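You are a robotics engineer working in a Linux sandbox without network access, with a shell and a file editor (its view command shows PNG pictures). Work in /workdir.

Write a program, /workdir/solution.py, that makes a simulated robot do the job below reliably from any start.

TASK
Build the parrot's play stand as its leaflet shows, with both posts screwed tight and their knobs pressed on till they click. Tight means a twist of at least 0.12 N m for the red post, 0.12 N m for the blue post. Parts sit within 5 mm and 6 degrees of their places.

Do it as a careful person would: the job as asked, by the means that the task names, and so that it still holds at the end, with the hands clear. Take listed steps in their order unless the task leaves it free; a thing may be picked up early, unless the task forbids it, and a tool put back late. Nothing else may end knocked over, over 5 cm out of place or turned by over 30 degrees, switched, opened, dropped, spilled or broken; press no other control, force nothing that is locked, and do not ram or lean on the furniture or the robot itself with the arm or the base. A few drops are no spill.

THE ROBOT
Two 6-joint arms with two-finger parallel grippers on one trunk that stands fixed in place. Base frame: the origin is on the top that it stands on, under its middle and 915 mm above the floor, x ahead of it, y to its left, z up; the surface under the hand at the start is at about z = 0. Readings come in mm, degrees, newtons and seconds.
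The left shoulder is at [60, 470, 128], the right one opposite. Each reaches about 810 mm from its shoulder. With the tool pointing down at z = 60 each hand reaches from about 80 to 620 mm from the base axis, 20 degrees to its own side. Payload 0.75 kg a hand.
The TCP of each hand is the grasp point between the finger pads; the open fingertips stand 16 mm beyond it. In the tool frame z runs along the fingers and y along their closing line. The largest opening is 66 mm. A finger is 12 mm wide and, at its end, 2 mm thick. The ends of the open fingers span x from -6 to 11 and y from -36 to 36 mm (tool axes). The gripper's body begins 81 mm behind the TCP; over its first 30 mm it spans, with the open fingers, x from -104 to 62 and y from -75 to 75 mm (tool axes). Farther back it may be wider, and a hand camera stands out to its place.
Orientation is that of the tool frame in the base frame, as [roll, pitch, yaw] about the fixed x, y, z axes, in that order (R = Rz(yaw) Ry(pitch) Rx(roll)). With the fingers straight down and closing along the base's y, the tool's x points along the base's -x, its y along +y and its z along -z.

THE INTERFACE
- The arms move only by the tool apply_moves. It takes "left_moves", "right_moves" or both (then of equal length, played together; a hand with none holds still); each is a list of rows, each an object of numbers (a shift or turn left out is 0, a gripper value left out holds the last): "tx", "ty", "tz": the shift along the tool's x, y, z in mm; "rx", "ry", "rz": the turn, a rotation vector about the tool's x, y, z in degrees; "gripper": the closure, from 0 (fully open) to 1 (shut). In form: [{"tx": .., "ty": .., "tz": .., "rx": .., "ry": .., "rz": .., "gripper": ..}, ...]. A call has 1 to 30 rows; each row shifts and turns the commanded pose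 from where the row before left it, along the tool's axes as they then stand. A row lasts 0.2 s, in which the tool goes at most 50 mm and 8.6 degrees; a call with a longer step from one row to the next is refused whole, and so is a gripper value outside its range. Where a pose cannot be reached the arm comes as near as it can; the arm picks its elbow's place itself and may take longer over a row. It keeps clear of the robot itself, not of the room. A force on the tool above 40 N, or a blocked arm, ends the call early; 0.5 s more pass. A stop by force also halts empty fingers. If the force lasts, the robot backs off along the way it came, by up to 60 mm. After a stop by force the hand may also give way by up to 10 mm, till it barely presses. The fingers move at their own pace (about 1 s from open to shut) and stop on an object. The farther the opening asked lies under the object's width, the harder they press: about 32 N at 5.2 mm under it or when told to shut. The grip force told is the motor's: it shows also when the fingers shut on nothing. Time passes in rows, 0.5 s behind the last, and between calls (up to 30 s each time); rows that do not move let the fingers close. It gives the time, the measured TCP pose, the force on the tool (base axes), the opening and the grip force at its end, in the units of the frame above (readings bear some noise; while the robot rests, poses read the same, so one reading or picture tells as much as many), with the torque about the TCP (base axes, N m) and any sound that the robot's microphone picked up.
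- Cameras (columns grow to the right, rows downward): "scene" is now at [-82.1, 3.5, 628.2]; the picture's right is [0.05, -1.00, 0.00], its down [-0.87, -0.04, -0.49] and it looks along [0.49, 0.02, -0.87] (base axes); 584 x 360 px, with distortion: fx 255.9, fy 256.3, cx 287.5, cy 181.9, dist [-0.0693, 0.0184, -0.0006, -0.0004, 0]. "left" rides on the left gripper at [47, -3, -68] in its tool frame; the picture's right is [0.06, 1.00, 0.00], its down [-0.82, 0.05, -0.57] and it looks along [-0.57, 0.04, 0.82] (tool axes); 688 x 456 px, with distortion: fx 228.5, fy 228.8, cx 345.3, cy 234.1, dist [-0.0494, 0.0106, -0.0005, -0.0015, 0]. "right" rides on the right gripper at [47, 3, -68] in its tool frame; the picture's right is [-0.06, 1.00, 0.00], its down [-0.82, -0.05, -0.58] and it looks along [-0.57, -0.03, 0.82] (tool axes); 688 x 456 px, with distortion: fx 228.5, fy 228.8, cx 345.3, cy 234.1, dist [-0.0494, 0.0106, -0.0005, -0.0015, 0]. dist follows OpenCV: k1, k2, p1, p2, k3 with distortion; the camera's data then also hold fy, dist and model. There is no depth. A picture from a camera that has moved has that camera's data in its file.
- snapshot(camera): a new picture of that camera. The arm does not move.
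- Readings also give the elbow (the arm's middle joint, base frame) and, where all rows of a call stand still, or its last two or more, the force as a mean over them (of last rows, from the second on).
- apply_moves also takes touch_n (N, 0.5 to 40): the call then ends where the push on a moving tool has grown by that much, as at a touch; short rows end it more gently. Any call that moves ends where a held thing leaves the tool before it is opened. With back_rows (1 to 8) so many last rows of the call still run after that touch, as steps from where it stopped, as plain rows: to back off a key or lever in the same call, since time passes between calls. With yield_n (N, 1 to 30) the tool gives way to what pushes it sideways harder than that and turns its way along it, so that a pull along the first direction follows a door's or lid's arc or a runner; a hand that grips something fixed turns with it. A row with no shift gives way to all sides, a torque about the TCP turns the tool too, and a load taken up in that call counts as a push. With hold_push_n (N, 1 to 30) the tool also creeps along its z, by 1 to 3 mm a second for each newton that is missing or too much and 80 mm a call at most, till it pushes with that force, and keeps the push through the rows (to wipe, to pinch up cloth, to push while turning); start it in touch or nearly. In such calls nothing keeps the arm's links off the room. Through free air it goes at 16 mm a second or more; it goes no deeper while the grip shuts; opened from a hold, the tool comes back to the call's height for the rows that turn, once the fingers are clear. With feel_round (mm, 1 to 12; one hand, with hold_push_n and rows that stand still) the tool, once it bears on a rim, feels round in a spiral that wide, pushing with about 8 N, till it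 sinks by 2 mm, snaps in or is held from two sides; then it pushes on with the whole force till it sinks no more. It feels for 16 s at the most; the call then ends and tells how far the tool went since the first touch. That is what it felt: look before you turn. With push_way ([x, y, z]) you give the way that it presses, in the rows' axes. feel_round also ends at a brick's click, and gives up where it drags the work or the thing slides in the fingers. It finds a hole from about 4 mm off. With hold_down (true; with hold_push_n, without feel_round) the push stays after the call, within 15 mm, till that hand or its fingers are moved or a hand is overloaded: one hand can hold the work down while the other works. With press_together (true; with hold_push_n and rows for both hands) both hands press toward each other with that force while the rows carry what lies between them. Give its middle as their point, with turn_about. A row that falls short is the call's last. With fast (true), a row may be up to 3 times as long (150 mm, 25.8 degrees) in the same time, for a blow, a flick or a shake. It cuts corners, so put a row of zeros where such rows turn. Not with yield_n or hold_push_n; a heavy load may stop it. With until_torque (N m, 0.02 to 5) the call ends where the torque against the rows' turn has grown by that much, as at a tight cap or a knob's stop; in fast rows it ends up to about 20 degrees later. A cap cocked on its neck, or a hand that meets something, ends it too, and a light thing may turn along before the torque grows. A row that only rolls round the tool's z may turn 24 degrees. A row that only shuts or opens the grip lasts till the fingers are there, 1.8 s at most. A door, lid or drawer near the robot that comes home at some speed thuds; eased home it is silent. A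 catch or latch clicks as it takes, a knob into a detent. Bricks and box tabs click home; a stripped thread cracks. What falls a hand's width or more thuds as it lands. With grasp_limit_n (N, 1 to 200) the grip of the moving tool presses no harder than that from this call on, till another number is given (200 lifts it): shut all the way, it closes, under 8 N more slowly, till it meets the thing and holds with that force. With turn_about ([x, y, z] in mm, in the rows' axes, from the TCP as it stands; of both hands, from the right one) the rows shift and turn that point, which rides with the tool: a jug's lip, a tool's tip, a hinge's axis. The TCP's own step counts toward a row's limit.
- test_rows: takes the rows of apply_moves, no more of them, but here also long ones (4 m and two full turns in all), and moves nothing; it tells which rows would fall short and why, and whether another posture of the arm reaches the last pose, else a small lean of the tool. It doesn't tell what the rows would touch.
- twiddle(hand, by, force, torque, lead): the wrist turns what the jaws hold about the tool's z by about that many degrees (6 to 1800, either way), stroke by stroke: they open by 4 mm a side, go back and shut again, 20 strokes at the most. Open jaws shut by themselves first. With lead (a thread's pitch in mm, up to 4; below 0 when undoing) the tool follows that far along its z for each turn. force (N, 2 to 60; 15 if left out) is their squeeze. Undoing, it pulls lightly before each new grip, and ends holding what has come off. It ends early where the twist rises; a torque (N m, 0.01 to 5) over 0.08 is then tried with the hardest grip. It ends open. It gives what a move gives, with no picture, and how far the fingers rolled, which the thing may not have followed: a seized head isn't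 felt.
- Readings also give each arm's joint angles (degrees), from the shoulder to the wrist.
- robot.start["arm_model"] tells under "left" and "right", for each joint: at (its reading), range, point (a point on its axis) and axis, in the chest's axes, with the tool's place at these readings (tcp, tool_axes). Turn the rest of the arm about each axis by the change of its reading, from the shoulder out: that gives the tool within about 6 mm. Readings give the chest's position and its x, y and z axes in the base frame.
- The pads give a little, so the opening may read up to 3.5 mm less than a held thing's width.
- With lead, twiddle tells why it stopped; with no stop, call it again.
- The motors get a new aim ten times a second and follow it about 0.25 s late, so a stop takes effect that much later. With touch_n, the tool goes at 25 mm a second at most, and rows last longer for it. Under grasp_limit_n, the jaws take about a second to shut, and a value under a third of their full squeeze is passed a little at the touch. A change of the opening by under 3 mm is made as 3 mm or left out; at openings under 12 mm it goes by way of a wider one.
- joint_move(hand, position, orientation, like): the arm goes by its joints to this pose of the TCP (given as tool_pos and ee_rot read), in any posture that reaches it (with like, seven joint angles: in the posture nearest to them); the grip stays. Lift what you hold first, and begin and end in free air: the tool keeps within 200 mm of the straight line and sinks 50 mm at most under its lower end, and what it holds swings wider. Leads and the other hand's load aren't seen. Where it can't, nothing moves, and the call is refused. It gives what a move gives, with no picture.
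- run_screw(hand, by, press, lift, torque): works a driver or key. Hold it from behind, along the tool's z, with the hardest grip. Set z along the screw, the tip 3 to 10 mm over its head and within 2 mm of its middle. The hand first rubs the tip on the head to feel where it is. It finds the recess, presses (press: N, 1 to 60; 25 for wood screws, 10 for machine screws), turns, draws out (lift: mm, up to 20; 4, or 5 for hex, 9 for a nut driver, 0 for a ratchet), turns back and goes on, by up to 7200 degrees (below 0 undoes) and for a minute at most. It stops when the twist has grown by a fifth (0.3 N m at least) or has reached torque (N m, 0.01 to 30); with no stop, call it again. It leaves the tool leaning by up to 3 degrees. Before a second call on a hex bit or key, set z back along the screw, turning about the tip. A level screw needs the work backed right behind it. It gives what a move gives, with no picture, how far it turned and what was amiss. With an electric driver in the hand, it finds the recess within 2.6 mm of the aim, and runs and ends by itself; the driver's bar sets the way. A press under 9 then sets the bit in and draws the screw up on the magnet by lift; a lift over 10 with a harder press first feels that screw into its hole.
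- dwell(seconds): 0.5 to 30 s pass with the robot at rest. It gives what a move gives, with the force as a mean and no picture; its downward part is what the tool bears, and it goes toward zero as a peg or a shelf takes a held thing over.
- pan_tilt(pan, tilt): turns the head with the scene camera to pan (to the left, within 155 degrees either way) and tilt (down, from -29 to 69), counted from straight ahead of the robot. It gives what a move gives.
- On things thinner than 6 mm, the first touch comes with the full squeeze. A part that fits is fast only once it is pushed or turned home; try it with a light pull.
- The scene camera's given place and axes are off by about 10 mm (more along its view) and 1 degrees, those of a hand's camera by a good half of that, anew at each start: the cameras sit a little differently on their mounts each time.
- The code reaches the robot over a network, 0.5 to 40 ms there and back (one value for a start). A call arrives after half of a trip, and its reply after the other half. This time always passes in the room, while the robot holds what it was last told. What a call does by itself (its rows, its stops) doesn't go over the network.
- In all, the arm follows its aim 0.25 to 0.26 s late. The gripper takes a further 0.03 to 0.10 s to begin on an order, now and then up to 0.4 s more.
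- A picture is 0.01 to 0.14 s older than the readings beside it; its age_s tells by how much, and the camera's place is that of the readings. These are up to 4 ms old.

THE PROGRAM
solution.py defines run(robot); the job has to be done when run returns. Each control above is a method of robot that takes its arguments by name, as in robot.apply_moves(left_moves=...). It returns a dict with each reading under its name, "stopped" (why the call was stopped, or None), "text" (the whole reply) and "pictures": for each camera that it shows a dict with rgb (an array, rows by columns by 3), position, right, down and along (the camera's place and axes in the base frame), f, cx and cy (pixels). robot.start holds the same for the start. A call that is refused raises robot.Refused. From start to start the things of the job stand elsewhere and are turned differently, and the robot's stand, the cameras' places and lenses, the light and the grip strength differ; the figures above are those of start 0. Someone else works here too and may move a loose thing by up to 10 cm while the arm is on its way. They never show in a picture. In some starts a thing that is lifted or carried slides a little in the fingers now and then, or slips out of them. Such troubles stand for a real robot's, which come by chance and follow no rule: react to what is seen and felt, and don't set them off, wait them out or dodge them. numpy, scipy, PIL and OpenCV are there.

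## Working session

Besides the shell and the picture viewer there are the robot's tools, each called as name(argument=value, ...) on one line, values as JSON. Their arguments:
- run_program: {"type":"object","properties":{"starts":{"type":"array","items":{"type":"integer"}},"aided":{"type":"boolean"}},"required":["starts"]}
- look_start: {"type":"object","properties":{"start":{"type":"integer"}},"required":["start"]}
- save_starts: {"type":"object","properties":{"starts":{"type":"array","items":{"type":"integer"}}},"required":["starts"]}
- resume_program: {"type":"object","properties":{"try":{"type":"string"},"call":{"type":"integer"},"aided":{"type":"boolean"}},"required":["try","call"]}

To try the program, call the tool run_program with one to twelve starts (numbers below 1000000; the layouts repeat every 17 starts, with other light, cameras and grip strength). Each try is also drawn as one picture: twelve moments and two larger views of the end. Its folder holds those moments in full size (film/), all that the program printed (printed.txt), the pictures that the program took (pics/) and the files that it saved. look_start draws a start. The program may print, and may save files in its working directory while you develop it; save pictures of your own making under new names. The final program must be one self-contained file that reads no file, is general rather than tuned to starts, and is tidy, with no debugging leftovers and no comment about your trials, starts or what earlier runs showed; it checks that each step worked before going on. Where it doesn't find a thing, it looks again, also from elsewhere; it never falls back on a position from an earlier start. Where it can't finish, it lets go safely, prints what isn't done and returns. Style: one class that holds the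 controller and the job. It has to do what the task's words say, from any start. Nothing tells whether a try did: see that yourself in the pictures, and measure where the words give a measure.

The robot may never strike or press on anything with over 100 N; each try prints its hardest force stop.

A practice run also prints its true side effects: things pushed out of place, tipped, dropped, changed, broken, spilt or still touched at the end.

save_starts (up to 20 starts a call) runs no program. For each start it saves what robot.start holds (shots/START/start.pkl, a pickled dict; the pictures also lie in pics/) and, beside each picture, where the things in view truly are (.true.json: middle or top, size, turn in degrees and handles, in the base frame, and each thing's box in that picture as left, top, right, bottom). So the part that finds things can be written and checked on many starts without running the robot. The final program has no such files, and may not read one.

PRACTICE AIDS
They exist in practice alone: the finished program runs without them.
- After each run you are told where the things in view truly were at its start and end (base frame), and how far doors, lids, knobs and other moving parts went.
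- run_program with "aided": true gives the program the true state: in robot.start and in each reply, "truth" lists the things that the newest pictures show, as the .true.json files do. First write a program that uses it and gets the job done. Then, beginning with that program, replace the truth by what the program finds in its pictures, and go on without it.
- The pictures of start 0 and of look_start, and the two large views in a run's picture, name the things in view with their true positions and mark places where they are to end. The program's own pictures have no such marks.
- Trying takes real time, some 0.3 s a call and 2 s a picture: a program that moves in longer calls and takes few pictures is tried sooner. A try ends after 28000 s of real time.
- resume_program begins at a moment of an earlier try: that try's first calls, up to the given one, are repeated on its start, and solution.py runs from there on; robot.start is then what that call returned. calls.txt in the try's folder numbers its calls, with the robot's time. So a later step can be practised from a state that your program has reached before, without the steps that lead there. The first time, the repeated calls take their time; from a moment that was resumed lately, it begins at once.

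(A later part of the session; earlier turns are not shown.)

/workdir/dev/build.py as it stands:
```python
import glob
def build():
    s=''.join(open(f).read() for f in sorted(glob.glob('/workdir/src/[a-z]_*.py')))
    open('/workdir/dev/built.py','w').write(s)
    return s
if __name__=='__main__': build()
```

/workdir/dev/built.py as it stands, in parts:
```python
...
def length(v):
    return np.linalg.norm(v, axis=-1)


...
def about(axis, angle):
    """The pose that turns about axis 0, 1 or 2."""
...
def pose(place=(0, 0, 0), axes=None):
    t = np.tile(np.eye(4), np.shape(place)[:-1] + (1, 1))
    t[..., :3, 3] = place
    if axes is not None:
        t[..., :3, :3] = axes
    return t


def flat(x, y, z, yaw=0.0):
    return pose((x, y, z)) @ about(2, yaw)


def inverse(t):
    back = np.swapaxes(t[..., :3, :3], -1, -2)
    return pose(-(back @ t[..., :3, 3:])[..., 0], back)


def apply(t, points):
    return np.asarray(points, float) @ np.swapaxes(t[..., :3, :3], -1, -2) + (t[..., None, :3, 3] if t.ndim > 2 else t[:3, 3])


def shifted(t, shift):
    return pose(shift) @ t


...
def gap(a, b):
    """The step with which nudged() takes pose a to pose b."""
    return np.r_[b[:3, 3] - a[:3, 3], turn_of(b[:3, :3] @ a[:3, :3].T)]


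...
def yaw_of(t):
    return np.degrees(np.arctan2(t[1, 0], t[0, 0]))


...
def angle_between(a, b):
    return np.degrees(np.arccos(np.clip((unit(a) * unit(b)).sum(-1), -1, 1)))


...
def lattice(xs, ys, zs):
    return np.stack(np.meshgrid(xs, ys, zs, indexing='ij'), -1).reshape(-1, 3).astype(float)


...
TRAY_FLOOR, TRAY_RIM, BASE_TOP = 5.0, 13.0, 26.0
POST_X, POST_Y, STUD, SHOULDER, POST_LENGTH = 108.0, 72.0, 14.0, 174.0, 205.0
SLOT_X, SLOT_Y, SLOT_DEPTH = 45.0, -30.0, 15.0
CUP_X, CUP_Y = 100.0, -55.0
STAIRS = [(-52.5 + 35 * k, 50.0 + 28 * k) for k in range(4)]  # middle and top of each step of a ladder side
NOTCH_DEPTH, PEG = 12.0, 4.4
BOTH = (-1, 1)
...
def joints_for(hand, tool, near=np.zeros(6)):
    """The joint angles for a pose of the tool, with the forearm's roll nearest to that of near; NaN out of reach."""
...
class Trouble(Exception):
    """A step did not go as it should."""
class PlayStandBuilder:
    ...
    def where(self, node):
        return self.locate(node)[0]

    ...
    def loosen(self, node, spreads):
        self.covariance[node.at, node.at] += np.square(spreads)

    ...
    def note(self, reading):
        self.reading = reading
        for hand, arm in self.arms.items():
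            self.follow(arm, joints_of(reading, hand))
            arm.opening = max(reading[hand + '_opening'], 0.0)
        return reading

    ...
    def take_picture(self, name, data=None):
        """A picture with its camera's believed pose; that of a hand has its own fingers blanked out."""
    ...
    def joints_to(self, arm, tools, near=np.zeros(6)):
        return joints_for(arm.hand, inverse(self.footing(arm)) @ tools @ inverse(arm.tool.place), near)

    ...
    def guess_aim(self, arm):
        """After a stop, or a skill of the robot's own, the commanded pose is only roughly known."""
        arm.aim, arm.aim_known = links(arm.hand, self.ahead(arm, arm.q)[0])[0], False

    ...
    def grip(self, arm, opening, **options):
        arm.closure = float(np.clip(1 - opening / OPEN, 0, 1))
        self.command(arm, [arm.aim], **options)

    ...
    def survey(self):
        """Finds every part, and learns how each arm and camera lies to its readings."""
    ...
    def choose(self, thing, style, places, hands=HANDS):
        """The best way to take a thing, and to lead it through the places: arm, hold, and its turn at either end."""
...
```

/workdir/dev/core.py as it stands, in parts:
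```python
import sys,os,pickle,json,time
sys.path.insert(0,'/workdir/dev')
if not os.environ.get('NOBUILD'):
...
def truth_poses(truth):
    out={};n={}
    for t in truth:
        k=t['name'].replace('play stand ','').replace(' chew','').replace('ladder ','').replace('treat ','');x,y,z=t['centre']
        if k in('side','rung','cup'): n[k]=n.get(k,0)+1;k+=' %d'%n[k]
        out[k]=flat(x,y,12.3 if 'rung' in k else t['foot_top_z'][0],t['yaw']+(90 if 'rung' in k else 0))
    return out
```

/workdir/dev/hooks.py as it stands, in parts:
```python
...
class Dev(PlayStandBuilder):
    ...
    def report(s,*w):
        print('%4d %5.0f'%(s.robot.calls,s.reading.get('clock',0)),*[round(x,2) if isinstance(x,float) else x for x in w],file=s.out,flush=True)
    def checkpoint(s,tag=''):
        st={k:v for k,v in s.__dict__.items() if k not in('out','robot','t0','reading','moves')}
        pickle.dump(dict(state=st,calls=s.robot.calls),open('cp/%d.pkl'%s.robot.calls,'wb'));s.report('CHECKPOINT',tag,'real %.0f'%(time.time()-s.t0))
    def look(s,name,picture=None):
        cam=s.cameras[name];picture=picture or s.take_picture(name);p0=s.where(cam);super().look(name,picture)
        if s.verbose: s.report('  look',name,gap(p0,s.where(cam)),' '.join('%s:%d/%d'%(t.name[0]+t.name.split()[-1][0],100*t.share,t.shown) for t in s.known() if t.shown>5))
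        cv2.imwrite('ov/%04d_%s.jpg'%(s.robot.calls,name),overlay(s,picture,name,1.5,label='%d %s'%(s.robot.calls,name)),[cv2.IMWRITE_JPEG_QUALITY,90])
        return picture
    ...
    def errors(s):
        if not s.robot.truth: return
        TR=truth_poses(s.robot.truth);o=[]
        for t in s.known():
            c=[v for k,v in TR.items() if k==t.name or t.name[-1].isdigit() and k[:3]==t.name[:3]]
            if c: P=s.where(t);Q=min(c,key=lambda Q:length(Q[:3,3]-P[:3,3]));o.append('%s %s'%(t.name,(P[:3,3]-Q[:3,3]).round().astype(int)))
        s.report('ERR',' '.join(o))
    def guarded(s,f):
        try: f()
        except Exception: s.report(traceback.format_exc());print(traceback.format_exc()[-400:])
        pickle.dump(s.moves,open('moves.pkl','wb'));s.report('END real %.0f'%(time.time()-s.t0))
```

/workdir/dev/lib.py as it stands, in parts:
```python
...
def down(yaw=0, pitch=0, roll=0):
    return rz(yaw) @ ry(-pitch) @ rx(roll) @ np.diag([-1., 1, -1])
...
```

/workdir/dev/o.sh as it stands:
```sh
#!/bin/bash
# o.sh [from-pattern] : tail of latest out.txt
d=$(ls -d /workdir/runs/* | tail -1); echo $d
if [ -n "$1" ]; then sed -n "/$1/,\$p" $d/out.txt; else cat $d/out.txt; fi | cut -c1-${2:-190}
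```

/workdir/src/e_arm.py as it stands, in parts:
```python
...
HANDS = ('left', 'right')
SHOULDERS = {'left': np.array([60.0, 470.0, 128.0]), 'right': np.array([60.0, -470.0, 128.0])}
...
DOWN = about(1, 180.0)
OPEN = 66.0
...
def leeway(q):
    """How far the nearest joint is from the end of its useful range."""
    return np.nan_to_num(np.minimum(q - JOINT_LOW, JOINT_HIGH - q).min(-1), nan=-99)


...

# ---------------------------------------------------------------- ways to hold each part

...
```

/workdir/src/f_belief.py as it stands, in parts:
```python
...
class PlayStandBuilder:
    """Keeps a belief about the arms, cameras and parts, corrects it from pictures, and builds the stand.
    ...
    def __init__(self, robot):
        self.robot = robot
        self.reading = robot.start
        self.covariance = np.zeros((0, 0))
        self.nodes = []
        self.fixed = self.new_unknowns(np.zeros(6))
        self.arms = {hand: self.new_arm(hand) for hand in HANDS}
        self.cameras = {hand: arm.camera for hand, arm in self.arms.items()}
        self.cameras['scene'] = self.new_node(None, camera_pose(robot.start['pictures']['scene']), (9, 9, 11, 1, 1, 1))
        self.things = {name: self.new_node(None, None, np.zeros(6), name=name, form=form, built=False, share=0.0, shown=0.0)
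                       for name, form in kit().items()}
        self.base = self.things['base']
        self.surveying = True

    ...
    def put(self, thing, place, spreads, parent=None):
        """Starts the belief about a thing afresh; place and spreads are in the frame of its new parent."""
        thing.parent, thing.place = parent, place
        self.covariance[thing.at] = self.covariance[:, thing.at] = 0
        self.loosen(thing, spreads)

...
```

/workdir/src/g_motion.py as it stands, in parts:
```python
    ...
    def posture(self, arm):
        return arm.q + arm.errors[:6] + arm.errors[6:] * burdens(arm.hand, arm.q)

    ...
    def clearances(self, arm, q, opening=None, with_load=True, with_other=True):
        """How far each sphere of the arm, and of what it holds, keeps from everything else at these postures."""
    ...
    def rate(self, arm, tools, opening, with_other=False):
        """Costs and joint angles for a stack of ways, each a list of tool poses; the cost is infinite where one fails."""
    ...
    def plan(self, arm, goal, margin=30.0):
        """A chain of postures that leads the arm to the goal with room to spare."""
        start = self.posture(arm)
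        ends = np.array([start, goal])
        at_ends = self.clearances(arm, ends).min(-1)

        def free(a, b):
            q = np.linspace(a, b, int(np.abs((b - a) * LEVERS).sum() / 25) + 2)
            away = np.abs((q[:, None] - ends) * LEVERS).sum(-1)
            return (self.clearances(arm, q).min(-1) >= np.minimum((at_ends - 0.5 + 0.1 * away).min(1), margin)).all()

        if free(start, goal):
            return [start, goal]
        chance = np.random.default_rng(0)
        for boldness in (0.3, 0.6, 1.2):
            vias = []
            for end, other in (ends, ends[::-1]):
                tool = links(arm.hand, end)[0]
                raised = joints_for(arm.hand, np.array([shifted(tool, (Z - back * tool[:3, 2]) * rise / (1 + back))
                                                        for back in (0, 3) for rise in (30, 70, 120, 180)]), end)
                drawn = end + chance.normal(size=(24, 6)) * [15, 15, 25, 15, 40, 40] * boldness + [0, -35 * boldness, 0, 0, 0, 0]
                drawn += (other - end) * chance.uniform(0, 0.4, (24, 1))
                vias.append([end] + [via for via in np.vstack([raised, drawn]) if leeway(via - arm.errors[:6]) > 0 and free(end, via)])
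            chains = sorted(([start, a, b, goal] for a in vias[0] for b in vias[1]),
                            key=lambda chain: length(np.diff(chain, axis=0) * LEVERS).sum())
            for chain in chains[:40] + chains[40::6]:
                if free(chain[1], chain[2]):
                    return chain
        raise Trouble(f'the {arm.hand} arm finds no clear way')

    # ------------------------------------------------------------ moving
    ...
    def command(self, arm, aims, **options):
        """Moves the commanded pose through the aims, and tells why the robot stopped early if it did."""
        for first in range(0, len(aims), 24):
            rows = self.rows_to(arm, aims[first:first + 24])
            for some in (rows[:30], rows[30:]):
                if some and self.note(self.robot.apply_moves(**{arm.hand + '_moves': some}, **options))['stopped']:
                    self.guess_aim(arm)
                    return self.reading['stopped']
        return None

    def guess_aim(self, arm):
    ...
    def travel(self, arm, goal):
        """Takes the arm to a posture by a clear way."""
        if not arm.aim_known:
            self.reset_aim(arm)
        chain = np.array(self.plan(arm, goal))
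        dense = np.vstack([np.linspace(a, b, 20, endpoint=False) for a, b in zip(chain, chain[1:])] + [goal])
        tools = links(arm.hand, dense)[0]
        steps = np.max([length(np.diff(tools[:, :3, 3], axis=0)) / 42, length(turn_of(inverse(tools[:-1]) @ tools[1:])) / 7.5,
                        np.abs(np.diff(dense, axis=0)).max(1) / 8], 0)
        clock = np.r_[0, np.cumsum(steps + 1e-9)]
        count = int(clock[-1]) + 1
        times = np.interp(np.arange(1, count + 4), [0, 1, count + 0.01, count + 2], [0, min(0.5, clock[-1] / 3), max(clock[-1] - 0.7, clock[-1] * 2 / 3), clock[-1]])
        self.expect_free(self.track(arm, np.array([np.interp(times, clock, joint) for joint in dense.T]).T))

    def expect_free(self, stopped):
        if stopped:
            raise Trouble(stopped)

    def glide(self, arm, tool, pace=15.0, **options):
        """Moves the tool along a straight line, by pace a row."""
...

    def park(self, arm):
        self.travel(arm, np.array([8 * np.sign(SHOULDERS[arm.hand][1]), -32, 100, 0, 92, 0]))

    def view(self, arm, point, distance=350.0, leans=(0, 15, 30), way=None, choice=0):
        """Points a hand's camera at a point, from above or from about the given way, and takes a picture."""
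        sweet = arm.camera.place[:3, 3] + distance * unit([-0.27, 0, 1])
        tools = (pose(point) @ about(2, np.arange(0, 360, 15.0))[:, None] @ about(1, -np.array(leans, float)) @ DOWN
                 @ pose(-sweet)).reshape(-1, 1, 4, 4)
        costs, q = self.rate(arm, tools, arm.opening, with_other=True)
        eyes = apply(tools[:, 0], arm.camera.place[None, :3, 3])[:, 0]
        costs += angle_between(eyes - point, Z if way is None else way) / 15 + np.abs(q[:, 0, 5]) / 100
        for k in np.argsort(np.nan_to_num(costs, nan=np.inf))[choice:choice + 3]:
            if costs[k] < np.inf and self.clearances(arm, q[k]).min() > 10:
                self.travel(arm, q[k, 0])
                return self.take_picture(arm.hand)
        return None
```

resume_program(try="021_start1", call=83, aided=true)

```text
start 1: the program ran to its end; ended at 164 s after 46 calls; force stops 0; side effects: none; picture: runs/022_start1/film.png
truly, at the start (base frame, mm): play stand base middle [267.0, -90.0, 18.0], turned -90.0 degrees; ladder side middle [362.0, -366.0, 72.0], turned 8.0 degrees; ladder side middle [421.0, -357.0, 72.0], turned 8.0 degrees; ladder rung middle [255.0, -327.0, 12.0], turned -82.0 degrees; ladder rung middle [264.0, -387.0, 12.0], turned -82.0 degrees; ladder rung middle [273.0, -446.0, 12.0], turned -82.0 degrees; ladder rung middle [281.0, -505.0, 12.0], turned -82.0 degrees; treat cup middle [181.0, 324.0, 22.0], turned -91.0 degrees; treat cup middle [179.0, 234.0, 22.0], turned -91.0 degrees; yellow chew ring middle [419.0, -479.0, 13.0], turned -82.0 degrees; green chew ring middle [262.0, 197.0, 13.0], turned -91.0 degrees; perch middle [265.0, 135.0, 14.0], turned -1.0 degrees; red post middle [354.0, 320.0, 111.0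], turned -91.0 degrees; red knob middle [267.0, 332.0, 18.0], turned -91.0 degrees; blue post middle [353.0, 245.0, 111.0], turned -91.0 degrees; blue knob middle [265.0, 270.0, 18.0], turned -91.0 degrees
truly, at the end (base frame, mm): play stand base middle [284.0, -90.0, 18.0], turned -97.0 degrees; ladder side middle [362.0, -366.0, 72.0], turned 8.0 degrees; ladder side middle [421.0, -357.0, 72.0], turned 8.0 degrees; ladder rung middle [255.0, -327.0, 12.0], turned -82.0 degrees; ladder rung middle [264.0, -387.0, 12.0], turned -82.0 degrees; ladder rung middle [273.0, -446.0, 12.0], turned -82.0 degrees; ladder rung middle [281.0, -505.0, 12.0], turned -82.0 degrees; treat cup middle [181.0, 324.0, 22.0], turned -91.0 degrees; treat cup middle [179.0, 234.0, 22.0], turned -91.0 degrees; yellow chew ring middle [419.0, -479.0, 13.0], turned -82.0 degrees; green chew ring middle [262.0, 197.0, 13.0], turned -91.0 degrees; perch middle [265.0, 135.0, 14.0], turned -1.0 degrees; red post middle [368.0, 8.0, 115.0], turned -116.0 degrees; red knob middle [267.0, 332.0, 18.0], turned -91.0 degrees; blue post middle [353.0, 245.0, 111.0], turned -91.0 degrees; blue knob middle [265.0, 270.0, 18.0], turned -91.0 degrees
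```

```bash
cd /workdir; dev/o.sh
```

```text
/workdir/runs/022_start1
  85   108 shut q6 -152.2 trail -0.05 Tz 0.1 20.9 13.9 None base [-90.0] [(115.0, -60.0)]
  86   110 roll q6 -137.9 trail 0.65 Tz 0.13 20.9 13.7 None base [-90.0] [(115.0, -75.0)]
  87   111 roll q6 -122.8 trail 0.55 Tz 0.09 20.8 13.6 None base [-90.0] [(115.0, -90.0)]
  88   112 roll q6 -107.8 trail 0.55 Tz 0.19 20.8 13.4 None base [-90.0] [(115.0, -101.0)]
  89   113 roll q6 -93.0 trail 0.75 Tz 0.2 20.9 14.1 None base [-90.0] [(115.0, -108.0)]
  90   114 roll q6 -77.9 trail 0.65 Tz 0.23 20.9 13.8 None base [-90.0] [(115.0, -108.0)]
  91   115 roll q6 -62.9 trail 0.65 Tz 0.19 20.9 14.2 None base [-90.0] [(115.0, -108.0)]
  92   116 roll q6 -48.1 trail 0.85 Tz 0.22 20.9 14.1 None base [-90.0] [(115.0, -108.0)]
  93   118 roll q6 -33.0 trail 0.75 Tz 0.18 20.9 13.9 None base [-89.0] [(115.0, -108.0)]
  94   119 roll q6 -17.9 trail 0.65 Tz 0.22 20.9 13.3 None base [-89.0] [(115.0, -108.0)]
  95   120 roll q6 -2.9 trail 0.65 Tz 0.22 20.9 14.4 None base [-89.0] [(115.0, -108.0)]
  96   121 roll q6 12.0 trail 0.75 Tz 0.19 20.8 13.9 None base [-89.0] [(115.0, -108.0)]
  97   122 roll q6 27.2 trail 0.55 Tz 0.15 20.9 13.9 None base [-89.0] [(115.0, -109.0)]
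  98   123 roll q6 42.1 trail 0.65 Tz 0.25 20.9 14.2 None base [-89.0] [(115.0, -109.0)]
  99   124 roll q6 57.1 trail 0.65 Tz 0.16 20.9 13.7 None base [-89.0] [(115.0, -109.0)]
 100   125 roll q6 72.3 trail 0.45 Tz 0.17 20.9 14.3 None base [-89.0] [(115.0, -109.0)]
 101   126 roll q6 87.1 trail 0.65 Tz 0.21 20.9 13.8 None base [-89.0] [(115.0, -109.0)]
 102   128 roll q6 102.1 trail 0.65 Tz 0.19 20.9 13.8 None base [-89.0] [(115.0, -109.0)]
 103   129 roll q6 117.0 trail 0.75 Tz 0.21 20.9 14.0 None base [-89.0] [(115.0, -109.0)]
 104   130 roll q6 132.2 trail 0.55 Tz 0.26 20.8 13.4 None base [-89.0] [(115.0, -109.0)]
 105   131 roll q6 147.4 trail 0.35 Tz 0.08 20.3 11.5 None base [-89.0] [(115.0, -108.0)]
 106   132 open q6 147.6 trail 0.15 Tz 0.1 40.2 0.1 None base [-89.0] [(115.0, -108.0)]
 108   137 shut q6 -152.2 trail -0.05 Tz -0.03 20.8 12.2 None base [-89.0] [(115.0, -108.0)]
 109   139 roll q6 -137.7 trail 0.45 Tz 0.01 20.2 13.5 None base [-89.0] [(115.0, -108.0)]
 110   140 roll q6 -122.6 trail 0.35 Tz 0.19 19.0 12.8 None base [-89.0] [(115.0, -108.0)]
 111   142 roll q6 -107.6 trail 0.35 Tz 0.07 17.0 13.4 None base [-89.0] [(115.0, -108.0)]
 112   144 roll q6 -92.5 trail 0.25 Tz 0.15 14.9 13.7 None base [-90.0] [(115.0, -109.0)]
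 113   144    TEXT apply_moves stopped in row 3 (left hand): the held thing left the tool; the commanded pose is now the measured one
 113   146 roll q6 -77.3 trail 0.05 Tz 0.04 0.0 23.4 stopped in row 3 (left hand): the held thing left the tool; the commanded pose is now the measured one base [-92.0] [(115.0, -111.0)]
 114   147 roll q6 -63.1 trail 0.85 Tz 0.18 0.0 22.8 None base [-93.0] [(115.0, -112.0)]
 115   148 roll q6 -47.9 trail 0.65 Tz 0.25 0.0 22.6 None base [-94.0] [(115.0, -113.0)]
 116   149 roll q6 -32.9 trail 0.65 Tz 0.07 0.0 22.9 None base [-95.0] [(115.0, -114.0)]
 117   150 roll q6 -18.1 trail 0.85 Tz 0.22 0.0 22.3 None base [-95.0] [(115.0, -114.0)]
 118   152 roll q6 -3.1 trail 0.85 Tz 0.3 0.0 23.0 None base [-96.0] [(115.0, -116.0)]
 119   153 roll q6 12.2 trail 0.55 Tz 0.03 0.0 22.2 None base [-97.0] [(115.0, -116.0)]
 120   154 roll q6 27.2 trail 0.55 Tz 0.09 0.0 22.9 None base [-97.0] [(115.0, -116.0)]
 121   155 roll q6 42.5 trail 0.25 Tz 0.1 0.0 22.7 None base [-97.0] [(115.0, -116.0)]
 122   156 roll q6 57.3 trail 0.45 Tz 0.06 0.0 22.6 None base [-97.0] [(115.0, -116.0)]
 123   158 roll q6 72.6 trail 0.15 Tz 0.05 0.0 22.4 None base [-97.0] [(115.0, -116.0)]
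 124   159 roll q6 87.3 trail 0.45 Tz 0.07 0.0 22.8 None base [-97.0] [(115.0, -116.0)]
 125   160 roll q6 102.4 trail 0.35 Tz 0.06 0.0 22.7 None base [-97.0] [(115.0, -116.0)]
 126   161 roll q6 117.4 trail 0.35 Tz 0.09 0.0 22.8 None base [-97.0] [(115.0, -116.0)]
 127   162 roll q6 132.5 trail 0.25 Tz 0.08 0.0 22.4 None base [-97.0] [(115.0, -116.0)]
 128   163 roll q6 147.4 trail 0.35 Tz 0.08 0.0 22.4 None base [-97.0] [(115.0, -116.0)]
 129   164 open q6 147.6 trail 0.15 Tz 0.08 40.0 0.2 None base [-97.0] [(115.0, -116.0)]
 129   164 CHECKPOINT end real 54
 129   164 END real 54
```

```bash
cd /workdir; cat > solution.py <<'EOF'
import sys; sys.path.insert(0,'/workdir/dev')
from hooks import *
def run(robot):
    B=Dev(robot,'/workdir/runs/021_start1/cp/83.pkl')
    def job():
        post=B.things['red post'];hole=lambda h: B.where(B.base)@pose((-POST_X,POST_Y,BASE_TOP+h));a=B.arms['left']
        B.verbose=False
        def st(tag):
            r=B.reading
            B.report(tag,'q6',a.q[5],'trail',(joints_for('left',a.aim,a.q)-a.q)[5],'Tz',r['left_torque'][2],r['left_opening'],r['left_finger_force'],'base',[(t['centre'][:2],t['yaw']) for t in B.robot.truth if 'base' in t['name']],[(t['centre'][2],t['yaw']) for t in B.robot.truth if 'red post' in t['name']])
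        def roll(by,step=23,**o):
            n=int(abs(by)/step-1e-6)+1;B.note(B.robot.apply_moves(left_moves=[dict(rz=by/n)]*n,**o));a.aim=a.aim@about(2,by)
            if B.reading['stopped']: B.guess_aim(a)
        roll(-250);B.grip(a,0,grasp_limit_n=200);st('shut')
        for tq in (0.05,0.08,0.08):
            roll(60,5,until_torque=tq);st('until %s'%tq)
        B.grip(a,40);st('open');B.grip(a,0);st('shut')
        for tq in (0.15,0.2,0.25):
            roll(30,4,until_torque=tq);st('until %s'%tq)
            B.grip(a,40);st('open');B.grip(a,0);st('shut')
        for j in range(6):
            roll(6,3);st('roll')
        B.grip(a,40);st('open')
    B.guarded(job)
EOF
```

```text
(no output)
```

resume_program(try="021_start1", call=83, aided=true)

```text
start 1: the program ran to its end; ended at 134 s after 23 calls; force stops 0; side effects: none; picture: runs/023_start1/film.png
truly, at the start (base frame, mm): play stand base middle [267.0, -90.0, 18.0], turned -90.0 degrees; ladder side middle [362.0, -366.0, 72.0], turned 8.0 degrees; ladder side middle [421.0, -357.0, 72.0], turned 8.0 degrees; ladder rung middle [255.0, -327.0, 12.0], turned -82.0 degrees; ladder rung middle [264.0, -387.0, 12.0], turned -82.0 degrees; ladder rung middle [273.0, -446.0, 12.0], turned -82.0 degrees; ladder rung middle [281.0, -505.0, 12.0], turned -82.0 degrees; treat cup middle [181.0, 324.0, 22.0], turned -91.0 degrees; treat cup middle [179.0, 234.0, 22.0], turned -91.0 degrees; yellow chew ring middle [419.0, -479.0, 13.0], turned -82.0 degrees; green chew ring middle [262.0, 197.0, 13.0], turned -91.0 degrees; perch middle [265.0, 135.0, 14.0], turned -1.0 degrees; red post middle [354.0, 320.0, 111.0], turned -91.0 degrees; red knob middle [267.0, 332.0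, 18.0], turned -91.0 degrees; blue post middle [353.0, 245.0, 111.0], turned -91.0 degrees; blue knob middle [265.0, 270.0, 18.0], turned -91.0 degrees
truly, at the end (base frame, mm): play stand base middle [267.0, -89.0, 18.0], turned -90.0 degrees; ladder side middle [362.0, -366.0, 72.0], turned 8.0 degrees; ladder side middle [421.0, -357.0, 72.0], turned 8.0 degrees; ladder rung middle [255.0, -327.0, 12.0], turned -82.0 degrees; ladder rung middle [264.0, -387.0, 12.0], turned -82.0 degrees; ladder rung middle [273.0, -446.0, 12.0], turned -82.0 degrees; ladder rung middle [281.0, -505.0, 12.0], turned -82.0 degrees; treat cup middle [181.0, 324.0, 22.0], turned -91.0 degrees; treat cup middle [179.0, 234.0, 22.0], turned -91.0 degrees; yellow chew ring middle [419.0, -479.0, 13.0], turned -82.0 degrees; green chew ring middle [262.0, 197.0, 13.0], turned -91.0 degrees; perch middle [265.0, 135.0, 14.0], turned -1.0 degrees; red post middle [338.0, 20.0, 115.0], turned -120.0 degrees; red knob middle [267.0, 332.0, 18.0], turned -91.0 degrees; blue post middle [353.0, 245.0, 111.0], turned -91.0 degrees; blue knob middle [265.0, 270.0, 18.0], turned -91.0 degrees
```

```bash
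cd /workdir; dev/o.sh "" 260
```

```text
/workdir/runs/023_start1
  85   107 shut q6 -102.2 trail -0.05 Tz -0.05 20.5 28.7 base [([267.0, -89.0], -90.0)] [(115.0, -61.0)]
  86   107    TEXT apply_moves stopped in row 9 (left hand): the torque grew by the amount asked; the commanded pose is now the measured one
  86   112 until 0.05 q6 -60.7 trail 0.0 Tz -0.16 20.5 28.9 base [([267.0, -89.0], -90.0)] [(115.0, -102.0)]
  87   112    TEXT apply_moves stopped in row 3 (left hand): the torque grew by the amount asked; the commanded pose is now the measured one
  87   113 until 0.08 q6 -55.1 trail 0.0 Tz -0.22 20.5 29.0 base [([267.0, -89.0], -90.0)] [(115.0, -108.0)]
  88   113    TEXT apply_moves stopped in row 3 (left hand): the torque grew by the amount asked; the commanded pose is now the measured one
  88   114 until 0.08 q6 -51.4 trail -0.0 Tz -0.28 20.5 28.9 base [([267.0, -89.0], -90.0)] [(115.0, -114.0)]
  89   115 open q6 -52.2 trail 0.8 Tz -0.07 40.6 0.1 base [([267.0, -89.0], -90.0)] [(115.0, -114.0)]
  90   116 shut q6 -52.3 trail 0.9 Tz 0.03 20.5 28.8 base [([267.0, -89.0], -90.0)] [(115.0, -114.0)]
  91   116    TEXT apply_moves stopped in row 3 (left hand): the torque grew by the amount asked; the commanded pose is now the measured one
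  91   117 until 0.15 q6 -44.9 trail -0.0 Tz -0.25 20.5 29.0 base [([267.0, -89.0], -90.0)] [(115.0, -117.0)]
  92   118 open q6 -45.2 trail 0.3 Tz -0.04 40.6 0.1 base [([267.0, -89.0], -90.0)] [(115.0, -117.0)]
  93   119 shut q6 -45.5 trail 0.6 Tz -0.12 20.5 28.6 base [([267.0, -89.0], -90.0)] [(115.0, -117.0)]
  94   119    TEXT apply_moves stopped in row 3 (left hand): the torque grew by the amount asked; the commanded pose is now the measured one
  94   121 until 0.2 q6 -38.1 trail 0.0 Tz -0.17 20.4 29.1 base [([267.0, -89.0], -90.0)] [(115.0, -120.0)]
  95   122 open q6 -38.5 trail 0.4 Tz -0.06 40.4 0.1 base [([267.0, -89.0], -90.0)] [(115.0, -120.0)]
  96   123 shut q6 -38.8 trail 0.7 Tz -0.13 20.5 29.2 base [([267.0, -89.0], -90.0)] [(115.0, -120.0)]
  97   126 until 0.25 q6 -9.5 trail 1.4 Tz 0.24 20.6 29.4 base [([267.0, -89.0], -90.0)] [(115.0, -120.0)]
  98   127 open q6 -9.2 trail 1.1 Tz 0.1 39.6 0.1 base [([267.0, -89.0], -90.0)] [(115.0, -120.0)]
  99   128 shut q6 -8.9 trail 0.8 Tz 0.07 20.6 28.8 base [([267.0, -89.0], -90.0)] [(115.0, -120.0)]
 100   129 roll q6 -3.6 trail 1.5 Tz 0.18 20.5 29.1 base [([267.0, -89.0], -90.0)] [(115.0, -120.0)]
 101   130 roll q6 2.6 trail 1.3 Tz 0.27 20.5 29.4 base [([267.0, -89.0], -90.0)] [(115.0, -120.0)]
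 102   130 roll q6 8.4 trail 1.5 Tz 0.31 20.5 28.8 base [([267.0, -89.0], -90.0)] [(115.0, -120.0)]
 103   132 roll q6 14.4 trail 1.5 Tz 0.27 20.6 29.2 base [([267.0, -89.0], -90.0)] [(115.0, -120.0)]
 104   132 roll q6 20.5 trail 1.4 Tz 0.18 20.5 29.1 base [([267.0, -89.0], -90.0)] [(115.0, -120.0)]
 105   133 roll q6 26.0 trail 1.9 Tz 0.29 20.5 28.6 base [([267.0, -89.0], -90.0)] [(115.0, -120.0)]
 106   134 open q6 27.0 trail 0.9 Tz 0.07 40.6 0.1 base [([267.0, -89.0], -90.0)] [(115.0, -120.0)]
 106   134 END real 27
```

```bash
cd /workdir
python3 - <<'EOF'
import re
s=open('src/e_arm.py').read()
i=s.index('# ---------------------------------------------------------------- ways to hold each part')
s=s[:i]+'''# ---------------------------------------------------------------- where each part belongs, and ways to hold it

def seats():
    """Where each part belongs, in the frame of the base and in the order of the leaflet."""
    foot, shoulder = BASE_TOP - SLOT_DEPTH, BASE_TOP - STUD + SHOULDER
    return {'red post': flat(-POST_X, POST_Y, BASE_TOP - STUD), 'blue post': flat(POST_X, POST_Y, BASE_TOP - STUD),
            'yellow ring': flat(-POST_X, POST_Y, BASE_TOP), 'green ring': flat(POST_X, POST_Y, BASE_TOP),
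            'perch': flat(0, POST_Y, shoulder),
            'red knob': flat(-POST_X, POST_Y, shoulder + 18), 'blue knob': flat(POST_X, POST_Y, shoulder + 18),
            'side 1': flat(-SLOT_X, SLOT_Y, foot), 'side 2': flat(SLOT_X, SLOT_Y, foot),
            **{f'rung {k + 1}': flat(0, SLOT_Y + middle, foot + top - NOTCH_DEPTH + PEG) for k, (middle, top) in enumerate(STAIRS)},
            'cup 1': flat(-CUP_X, CUP_Y, BASE_TOP), 'cup 2': flat(CUP_X, CUP_Y, BASE_TOP)}


def hold_at(point, lean=0.0, yaw=0.0, depth=0.0, roll=0.0):
    """A tool pose whose pads close on the point, depth beyond the TCP; it leans with its camera's side down."""
    return pose(point) @ about(0, roll) @ about(2, yaw) @ about(1, -lean) @ DOWN @ pose(-depth * Z)


def style(width, opening, turns, holds, entry, back=35.0, lift=30.0):
    """How a part is handled.

    holds are pairs of a tool pose and a cost, turns are those that leave the part as it was, and entry is the height
    over its seat at which it meets the first rim.
    """
    return Record(width=width, opening=opening, turns=turns, entry=entry, back=back, lift=lift,
                  holds=np.array([hold for hold, _ in holds]), costs=np.array([cost for _, cost in holds]))


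ANY_YAW, EITHER_WAY = about(2, np.arange(0, 360, 15.0)), about(2, np.array([0.0, 180.0]))
STYLES = {
    'post': style(22, 50, ANY_YAW, [(hold_at(height * Z, lean, depth=2), abs(height - 85) / 60 + abs(lean - 62) / 40)
                                    for height in (70, 85, 110, 140) for lean in (58, 70, 82)], STUD),
    'ring': style(48, OPEN, ANY_YAW, [(hold_at(9 * Z, lean, depth=depth), abs(lean - 55) / 10 + (depth - 8) / 4)
                                      for lean in (53, 55, 57) for depth in (8, 10)], SHOULDER - STUD),
    'perch': style(18, 40, EITHER_WAY, [(hold_at((x, 0, 9), lean, 0, 9, roll), abs(x) / 30 + abs(lean) / 50 + abs(roll) / 25)
                                        for x in (0, -25, 25) for lean in (0, -20, 20, 35, 48) for roll in (0, -12, 12, -22, 22)],
                   POST_LENGTH - SHOULDER),
    'knob': style(31, 52, ANY_YAW, [(hold_at(12 * Z, lean, depth=8), abs(lean) / 20) for lean in (0, 10, 20)], 13),
    'side': style(8, 32, np.eye(4)[None], [(hold_at((0, y, z), lean, yaw), abs(y - 10) / 30 + abs(z - 72) / 40 + abs(lean) / 60)
                                           for y, z in ((17, 72), (17, 85), (0, 65), (0, 72), (-15, 55)) for yaw in (-90, 90)
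                                           for lean in (0, -15, 15, -30, 30, 45)], SLOT_DEPTH, back=60),
    'rung': style(15, 36, (EITHER_WAY[:, None] @ about(0, np.arange(-50, 51, 10.0))).reshape(-1, 4, 4),
                  [(hold_at((0, 0, 0), lean, depth=10), abs(lean) / 30) for lean in (0, -15, 15, 30)], NOTCH_DEPTH),
    'cup': style(55, OPEN, ANY_YAW, [(hold_at(33 * Z, lean, depth=2), abs(lean) / 30) for lean in (0, 15, 30, 45)], 8.5)}
SCREW_HOLD = hold_at((SHOULDER - 14) * Z)
'''
open('src/e_arm.py','w').write(s)
s=open('src/f_belief.py').read()
s=s.replace("""name=name, form=form, built=False, share=0.0, shown=0.0)""","""name=name, form=form, built=False, share=0.0, shown=0.0,
                                           kind=[word for word in name.split() if word in STYLES or word == 'base'][0])""")
open('src/f_belief.py','w').write(s)
EOF
cat > dev/offline.py <<'EOF'
from core import *
class Fake:
    def __init__(s,n):
        s.start=pickle.load(open('/workdir/shots/%d/start.pkl'%n,'rb'))
def world(n):
    B=PlayStandBuilder(Fake(n));B.surveying=False
    tr={}
    for cam in ('scene','left','right'):
        for t in json.load(open('/workdir/shots/%d/pics/000_%s.true.json'%(n,cam)))['things']: tr[(t['name'],*t['centre'])]=t
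    for k,P in truth_poses(list(tr.values())).items(): B.put(B.things[k],P,np.zeros(6))
    for a in B.arms.values(): a.q=np.array([8*np.sign(SHOULDERS[a.hand][1]),-32,100,0,92,0.])
    return B
if __name__=='__main__':
  for n in map(int,sys.argv[1:]):
    B=world(n);print('start',n,B.where(B.base)[:2,3],round(yaw_of(B.where(B.base))))
    for name,seat in seats().items():
        t=B.things[name];st=STYLES[t.kind];S=B.where(B.base)@seat;t0=time.time();o=''
        for h in HANDS:
            w=B.choose(t,st,[shifted(S,(st.entry+(35 if t.kind=='ring' else 10))*Z),S],[h])
            if w.cost<np.inf:
                a=w.arm;T=S@w.last@w.hold
                o+=' | %s %.1f hold %s lean %.0f q %s'%(h[0],w.cost,w.hold[:3,3].round(),angle_between(w.hold[:3,2],-Z),B.joints_to(a,T).round().astype(int))
        print('  %-11s'%name,o,'%.1fs'%(time.time()-t0))
        B.put(t,seat,np.zeros(6),B.base)
EOF
cd dev; python3 offline.py 1 0 4 12
```

```text
start 1 [267. -90.] -90
  red post     | l 1.4 hold [-2.  0. 86.] lean 70 q [-57  18 122   5 -30  -3] 0.1s
  blue post    | l 1.3 hold [-2.  0. 86.] lean 58 q [-70  49  56  26  19 -29] | r 2.9 hold [-2.  0. 85.] lean 82 q [ 58  11 152  31 -67  -9] 0.1s
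  yellow ring  | r 10.5 hold [-8.  0. 15.] lean 53 q [ 78  50  63 -54  79 110] 0.1s
  green ring   | r 11.8 hold [-8.  0. 15.] lean 53 q [ 68  29 103 -48  80 136] 0.1s
  perch        | l 2.2 hold [-5.  0. 16.] lean 35 q [-58  35  49 -20  66  36] | r 2.6 hold [ 3.  2. 17.] lean 23 q [ 44  17  75  23  83 134] 0.1s
  red knob     | l 0.9 hold [-1.  0. 20.] lean 10 q [-58  30  48   0  92   2] 0.0s
  blue knob    0.0s
  side 1       | r 1.0 hold [ 0.  0. 72.] lean 15 q [ 74  21  90 -16  65  80] 0.0s
  side 2       | r 1.4 hold [ 0. 17. 85.] lean 15 q [  67    7  109  -16   59 -105] 0.0s
  rung 1       | r 0.1 hold [-0.  0. 10.] lean 0 q [ 77  13 106 -11  59  -7] 0.1s
  rung 2       | r 0.1 hold [-0.  0. 10.] lean 0 q [ 72  13 101 -11  64 -13] 0.1s
  rung 3       | r 0.0 hold [-0.  0. 10.] lean 0 q [ 72  11  99 -21  65 -10] 0.0s
  rung 4       | r 0.1 hold [-0.  0. 10.] lean 0 q [ 67  12  92 -20  69 -16] 0.0s
  cup 1        | l 0.0 hold [-0.  0. 35.] lean 0 q [-72  30  79   0  71   3] 0.1s
  cup 2        | r 3.0 hold [-1.  0. 34.] lean 45 q [  37   -3  143   69   45 -122] 0.0s
start 0 [263. -74.] -173
  red post     | l 1.7 hold [-2.  0. 85.] lean 82 q [-66  43  85 -25 -32  20] 0.1s
  blue post    | l 1.4 hold [-2.  0. 86.] lean 70 q [-80  32  96  11 -18  -9] | r 3.1 hold [-2.  0. 85.] lean 82 q [ 35  12 149 -80 -78  19] 0.1s
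  yellow ring  | r 10.7 hold [-8.  0. 15.] lean 53 q [ 44  13 132 -21 -19  15] 0.1s
  green ring   | l 9.4 hold [-8.  0. 15.] lean 53 q [-70  42  78 -67  36  92] | r 12.6 hold [-8.  0. 15.] lean 53 q [ 98  23 113 -44  81 143] 0.1s
  perch        | r 4.5 hold [28.  2. 17.] lean 23 q [  66  -11  110  -13   61 -115] 0.1s
  red knob     0.0s
  blue knob    0.0s
  side 1       | r 1.0 hold [ 0. 17. 72.] lean 15 q [ 63  37  63  -8  92 -34] 0.0s
  side 2       | r 1.1 hold [ 0. 17. 85.] lean 15 q [ 72  27  78  -6  88 -24] 0.0s
  rung 1       | r 0.2 hold [-0.  0. 10.] lean 0 q [64 25 90 14 50 49] 0.1s
  rung 2       | r 0.2 hold [-0.  0. 10.] lean 0 q [66 28 76  0 76 59] 0.1s
  rung 3       | r 0.2 hold [-0.  0. 10.] lean 0 q [66 27 73 -5 89 60] 0.1s
  rung 4       | r 0.2 hold [-0.  0. 10.] lean 0 q [ 66  27  70 -10 101  59] 0.0s
  cup 1        | l 0.3 hold [-0.  0. 35.] lean 0 q [-58  48  47   0  85 -65] 0.1s
  cup 2        | l 0.2 hold [-0.  0. 35.] lean 0 q [-79  35  70   0  75 -71] 0.1s
start 4 [ 238. -112.] -3
  red post     | l 1.6 hold [-2.  0. 85.] lean 82 q [-75  22 128  23 -54 -11] 0.1s
  blue post    | l 1.0 hold [-2.  0. 85.] lean 82 q [-60  30 111   5 -43  -3] | r 1.2 hold [-2.  0. 85.] lean 82 q [ 55  21 129  -3 -52   1] 0.1s
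  yellow ring  | r 9.5 hold [-8.  0. 15.] lean 53 q [  58   27  107   62   65 -127] 0.1s
  green ring   | l 9.4 hold [-8.  0. 15.] lean 53 q [-49  34  93 -76  35 103] | r 11.4 hold [-8.  0. 15.] lean 53 q [ 55  19 121  -7 -13   5] 0.1s
  perch        | l 1.8 hold [-0.  2. 18.] lean 12 q [-68  31  51  -5  88 -66] | r 1.3 hold [-0. -2. 18.] lean 12 q [65 13 78  5 77 68] 0.1s
  red knob     | l 0.9 hold [-1.  0. 20.] lean 10 q [-78  29  50  -9  96  59] 0.0s
  blue knob    0.0s
  side 1       | r 0.9 hold [ 0.  0. 72.] lean 15 q [ 65  -2 123   8  45 -27] 0.0s
  side 2       | r 1.0 hold [ 0.  0. 72.] lean 15 q [ 51   5 113  11  49 -42] 0.0s
  rung 1       | r 0.2 hold [-0.  0. 10.] lean 0 q [ 50  -6 134  19  38  39] 0.1s
  rung 2       | r 0.2 hold [-0.  0. 10.] lean 0 q [ 54  -5 125  16  43  47] 0.1s
  rung 3       | r 0.1 hold [-0.  0. 10.] lean 0 q [ 58  -2 116  13  49  54] 0.1s
  rung 4       | r 0.2 hold [-0.  0. 10.] lean 0 q [ 58  -2 114  21  43  49] 0.0s
  cup 1        0.0s
  cup 2        0.0s
start 12 [225. -79.] 7
  red post     | l 1.7 hold [-2.  0. 86.] lean 58 q [-65  41  72 -54  92 118] 0.1s
  blue post    | l 1.2 hold [-2.  0. 86.] lean 70 q [-65  18 121 -21 -31  15] | r 0.6 hold [-2.  0. 85.] lean 82 q [ 58  25 122 -12 -49   7] 0.1s
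  yellow ring  | r 9.5 hold [-8.  0. 15.] lean 53 q [  62   31   99   58   70 -126] 0.1s
  green ring   | l 9.4 hold [-8.  0. 15.] lean 53 q [-42  40  81 -59  69 114] | r 12.1 hold [-8.  0. 15.] lean 53 q [  43   41   80   59   68 -113] 0.1s
  perch        | l 1.0 hold [-3.  0. 17.] lean 20 q [-80  28  56  20  94 -85] | r 1.2 hold [-0. -2. 18.] lean 12 q [69 18 71  6 80 61] 0.1s
  red knob     | l 3.6 hold [-3.  0. 20.] lean 20 q [-78  17  70 -15  80  51] 0.0s
  blue knob    | l 1.1 hold [-3.  0. 20.] lean 20 q [-62  21  64   3  75  -9] 0.0s
  side 1       | r 0.9 hold [ 0.  0. 72.] lean 15 q [ 67   2 118  10  48 -36] 0.0s
  side 2       | r 0.9 hold [ 0.  0. 72.] lean 15 q [ 55  11 106  13  53 -49] 0.0s
  rung 1       | r 0.2 hold [-0.  0. 10.] lean 0 q [ 52   0 127  21  41  31] 0.1s
  rung 2       | r 0.2 hold [-0.  0. 10.] lean 0 q [ 57   1 119  18  46  39] 0.1s
  rung 3       | r 0.1 hold [-0.  0. 10.] lean 0 q [ 60   3 110  15  52  46] 0.0s
  rung 4       | r 0.2 hold [-0.  0. 10.] lean 0 q [ 63   7 100  13  57  51] 0.0s
  cup 1        0.0s
  cup 2        0.0s
```

```bash
cd /workdir; python3 - <<'EOF'
s=open('src/e_arm.py').read()
i=s.index('def hold_at(')
s=s[:i]+'''def hold_at(point, lean=0.0, yaw=0.0, depth=0.0, roll=0.0):
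    """A tool pose whose pads close on the point, depth beyond the TCP; it leans with its camera's side down."""
    return pose(point) @ about(0, roll) @ about(2, yaw) @ about(1, -lean) @ DOWN @ pose((-2.5, 0, -depth))


def style(width, opening, turns, holds, rims, within, rest=0.0, back=35.0, squeeze=200):
    """How a part is handled.

    holds are pairs of a tool pose and a cost, and turns are those that leave the part as it was.  On its way down to
    its seat the part has to pass rims at the given heights, aimed within so much; it comes to rest at a height of rest.
    """
    return Record(width=width, opening=opening, turns=turns, rims=rims, within=within, rest=rest, back=back, squeeze=squeeze,
                  holds=np.array([hold for hold, _ in holds]), costs=np.array([cost for _, cost in holds]))


ANY_YAW, EITHER_WAY = about(2, np.arange(0, 360, 15.0)), about(2, np.array([0.0, 180.0]))
STYLES = {
    'post': style(22, 50, ANY_YAW, [(hold_at(height * Z, lean, depth=2), abs(height - 85) / 60 + abs(lean - 62) / 40)
                                    for height in (70, 85, 110, 140) for lean in (58, 70, 82)], [STUD], [0.7], rest=5.7),
    'ring': style(48, OPEN, ANY_YAW, [(hold_at(9.5 * Z, 52, depth=10), 0)], [POST_LENGTH - STUD, SHOULDER - STUD], [3, 0.8]),
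    'perch': style(18, 40, EITHER_WAY, [(hold_at((x, 0, 9), lean, 0, 9, roll), abs(x) / 30 + abs(lean) / 50 + abs(roll) / 25)
                                        for x in (0, -25, 25) for lean in (0, -20, 20, 35, 48) for roll in (0, -12, 12, -22, 22)],
                   [POST_LENGTH - SHOULDER], [0.8]),
    'knob': style(31, 52, ANY_YAW, [(hold_at(12 * Z, lean, depth=8), abs(lean) / 20) for lean in (0, 10, 20)], [13], [0.7]),
    'side': style(8, 32, np.eye(4)[None], [(hold_at((0, y, z), lean, yaw), abs(y - 10) / 30 + abs(z - 72) / 40 + abs(lean) / 60)
                                           for y, z in ((17, 72), (17, 85), (0, 65), (0, 72), (-15, 55)) for yaw in (-90, 90)
                                           for lean in (0, -15, 15, -30, 30, 45)], [SLOT_DEPTH], [0.7], back=60),
    'rung': style(15, 36, (EITHER_WAY[:, None] @ about(0, np.arange(-50, 51, 10.0))).reshape(-1, 4, 4),
                  [(hold_at((0, 0, 0), lean, depth=10), abs(lean) / 30) for lean in (0, -15, 15, 30)], [NOTCH_DEPTH + 2], [1.0]),
    'cup': style(55, OPEN, ANY_YAW, [(hold_at(33 * Z, lean, depth=2), abs(lean) / 30) for lean in (0, 15, 30, 45)], [8.5], [1.5])}
SCREW_HOLD = pose((SHOULDER - 14) * Z) @ DOWN
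'''
open('src/e_arm.py','w').write(s)

s=open('src/g_motion.py').read()
old=s[s.index("    def park(self, arm):"):s.index("    def view(")]
new='''    def park(self, arm):
        rest = np.array([8 * np.sign(SHOULDERS[arm.hand][1]), -32, 100, 0, 92, 0])
        if np.abs(self.posture(arm) - rest).max() > 5:
            self.travel(arm, rest)

'''
s=s.replace(old,new)
old=s[s.index("        for k in np.argsort(np.nan_to_num(costs"):]
new='''        for k in np.argsort(np.nan_to_num(costs, nan=np.inf))[choice:choice + 6]:
            if costs[k] < np.inf and self.clearances(arm, q[k]).min() > 10 and self.plan(arm, q[k, 0]):
                self.travel(arm, q[k, 0])
                return self.take_picture(arm.hand)
        return None
'''
s=s.replace(old,new)
s=s.replace("""        raise Trouble(f'the {arm.hand} arm finds no clear way')
""","""        return None
""")
s=s.replace('''"""A chain of postures that leads the arm to the goal with room to spare."""''','''"""A chain of postures that leads the arm to the goal with room to spare, or None."""''')
s=s.replace("""        chain = np.array(self.plan(arm, goal))
""","""        chain = self.plan(arm, goal) or self.plan(arm, goal, 12.0)
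        if not chain:
            raise Trouble(f'the {arm.hand} arm finds no clear way')
""")
open('src/g_motion.py','w').write(s)
EOF
cat > src/i_handling.py <<'EOF'

    # ------------------------------------------------------------ handling

    def other(self, arm):
        return self.arms[HANDS[arm.hand == 'left']]

    def tool_for(self, arm, node, place):
        return place if node is arm.tool else place @ inverse(node.place)

    def miss(self, node, goal):
        """How far the tool, or the foot of a thing, lies to the side of a goal at the worst, and how far above it."""
        half = node.form.half if hasattr(node, 'form') else np.full(3, 10.0)
        corners = lattice(BOTH, BOTH, [0]) * half
        shifts = apply(self.where(node), corners) - apply(goal, corners)
        return length(shifts[:, :2]).max(), shifts[:, 2].mean()

    def steer(self, arm, node, goal, within, tries=4):
        """Brings a node, the tool or what it holds, to the pose that goal() gives, with a look before each step."""
        for attempt in range(tries + 1):
            self.look(arm.hand)
            aside, above = self.miss(node, goal())
            tilt = length(gap(self.where(node), goal())[3:])
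            self.report('  miss', gap(self.where(node), goal()), round(aside, 2))
            if aside < within and abs(above) < max(within, 1.5) and tilt < max(within, 1.5) or attempt == tries:
                return aside
            self.expect_free(self.glide(arm, self.tool_for(arm, node, goal()), 6.0))

    def choose(self, thing, start, end, rise, hands=HANDS):
        """The best way to take a thing at start and to lower it to end from so high: arm, hold, and turn at either end."""
        best, style = Record(cost=np.inf), STYLES[thing.kind]
        holds = style.turns @ style.holds[:, None]
        taken = start @ holds
        for arm in map(self.arms.get, hands):
            costs, _ = self.rate(arm, np.stack([taken @ pose(-style.back * Z), taken, shifted(taken, 30 * Z)], 2), style.opening)
            usable = np.flatnonzero(costs.min(1) < np.inf)
            led = shifted(end, np.linspace(rise, 0, int(rise / 45) + 2)[:, None] * Z) @ holds[usable, :, None]
            more, _ = self.rate(arm, np.concatenate([led, led[:, :, -1:] @ pose(-style.back * Z)], 2), style.width + 12)
            for kind, row in zip(usable, more):
                cost = style.costs[kind] + costs[kind].min() + row.min()
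                if cost < best.cost:
                    best = Record(cost=cost, arm=arm, hold=style.holds[kind], first=style.turns[costs[kind].argmin()],
                                  last=style.turns[row.argmin()])
        return best

    def reach(self, arm, tool):
        q = self.joints_to(arm, tool)
        if leeway(q - arm.errors[:6]) < -2.5:
            raise Trouble(f'the {arm.hand} arm cannot reach')
        self.travel(arm, q)

    def take(self, thing, way):
        """Picks a thing up."""
        arm, style = way.arm, STYLES[thing.kind]
        self.park(self.other(arm))
        arm.closure = 1 - style.opening / OPEN

        def hold(back=0.0):
            return self.where(thing) @ way.first @ way.hold @ pose(-back * Z)

        self.reach(arm, hold(style.back))
        self.steer(arm, arm.tool, lambda: hold(style.back), 4.0, 2)
        self.expect_free(self.glide(arm, hold(), 8.0))
        self.steer(arm, arm.tool, hold, 1.5, 2)
        self.grip(arm, 0, grasp_limit_n=style.squeeze)
        self.report('gripped', thing.name, arm.opening, self.reading[arm.hand + '_finger_force'])
        if not -5 < arm.opening - style.width < 3:
            raise Trouble(f'the fingers have missed the {thing.name}')
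        self.put(thing, inverse(self.where(arm.tool)) @ self.where(thing) @ way.first, (1.5, 1.5, 1.5, 1.5, 1.5, 1.5), arm.tool)
        arm.held = thing
        self.expect_free(self.glide(arm, shifted(self.where(arm.tool), 30 * Z), 10.0))
        self.look(arm.hand)
        self.report('in hand', gap(inverse(way.hold), thing.place))

    def let_go(self, arm, opening, parent=None):
        thing, arm.held = arm.held, None
        if thing:
            place = self.where(thing) if parent is None else inverse(self.where(parent)) @ self.where(thing)
            self.put(thing, place, (1.5, 1.5, 1.5, 1.5, 1.5, 1.5), parent)
        self.grip(arm, opening)

    def back_off(self, arm, distance):
        self.expect_free(self.glide(arm, self.where(arm.tool) @ pose(-distance * Z)))

    def touch_down(self, arm, place, pace=3.0):
        """Leads the held thing toward a place, though it may meet something on the way, and sees where it got."""
        self.expect_free(self.glide(arm, self.tool_for(arm, arm.held, place), pace, free=False))
        self.loosen(self.base, (0.5, 0.5, 0, 0, 0, 0.2))
        self.loosen(arm.held, (0.3, 0.3, 0.3, 1, 1, 1))
        self.look(arm.hand)

    def pass_rim(self, arm, seat, rim, within):
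        """Lowers the held thing past a rim; seat(height) gives its pose that high over its seat."""
        for attempt in range(6):
            self.steer(arm, arm.held, lambda: seat(rim + 4), within)
            self.touch_down(arm, seat(rim - 6))
            self.report('rim', rim, gap(seat(rim), self.where(arm.held)))
            if self.miss(arm.held, seat(rim))[1] < -3:
                return
            self.expect_free(self.glide(arm, shifted(self.where(arm.tool), 5 * Z), 4.0))
        raise Trouble(f'the {arm.held.name} does not go in')

    def fit(self, thing, goal):
        """Takes a part and lowers it to goal, a pose in the frame of the base."""
        style = STYLES[thing.kind]
        way = self.choose(thing, self.where(thing), self.where(self.base) @ goal, style.rims[0] + 10)
        self.report('way', thing.name, way.cost, way.arm.hand, way.hold[:3, 3])
        self.take(thing, way)
        self.bring(thing, goal, way)

    def bring(self, thing, goal, way):
        style, arm = STYLES[thing.kind], way.arm

        def seat(height):
            return shifted(self.where(self.base) @ goal @ way.last, height * Z)

        self.reach(arm, self.tool_for(arm, thing, seat(style.rims[0] + 14)))
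        self.loosen(thing, (1, 1, 1, 1, 1, 1))
        self.checkpoint('hover')
        for rim, within in zip(style.rims, style.within):
            self.pass_rim(arm, seat, rim, within)
        for height in np.linspace(rim - 6, style.rest - 2, int(rim / 45) + 2)[1:]:
            self.touch_down(arm, seat(height), 5.0)
            self.report('down', gap(seat(0), self.where(thing)))
        self.let_go(arm, min(style.width + 16, OPEN), self.base)
        self.back_off(arm, style.back)
        self.look(arm.hand)
        self.report('left at', gap(seat(0), self.where(thing)))
EOF
cat > solution.py <<'EOF'
import sys; sys.path.insert(0,'/workdir/dev')
from hooks import *
def run(robot):
    B=Dev(robot)
    def job():
        B.verbose=False;B.survey();B.errors();B.checkpoint('survey');B.verbose=True
        for n in ('red post','blue post'):
            B.fit(B.things[n],seats()[n]);B.checkpoint(n)
            B.report([(t['name'],t['centre'],t['tilt']) for t in B.robot.truth if n in t['name']])
    B.guarded(job)
EOF
python3 dev/build.py; python3 -c "
import sys;sys.path.insert(0,'dev');import hooks"
```

```text
(no output)
```

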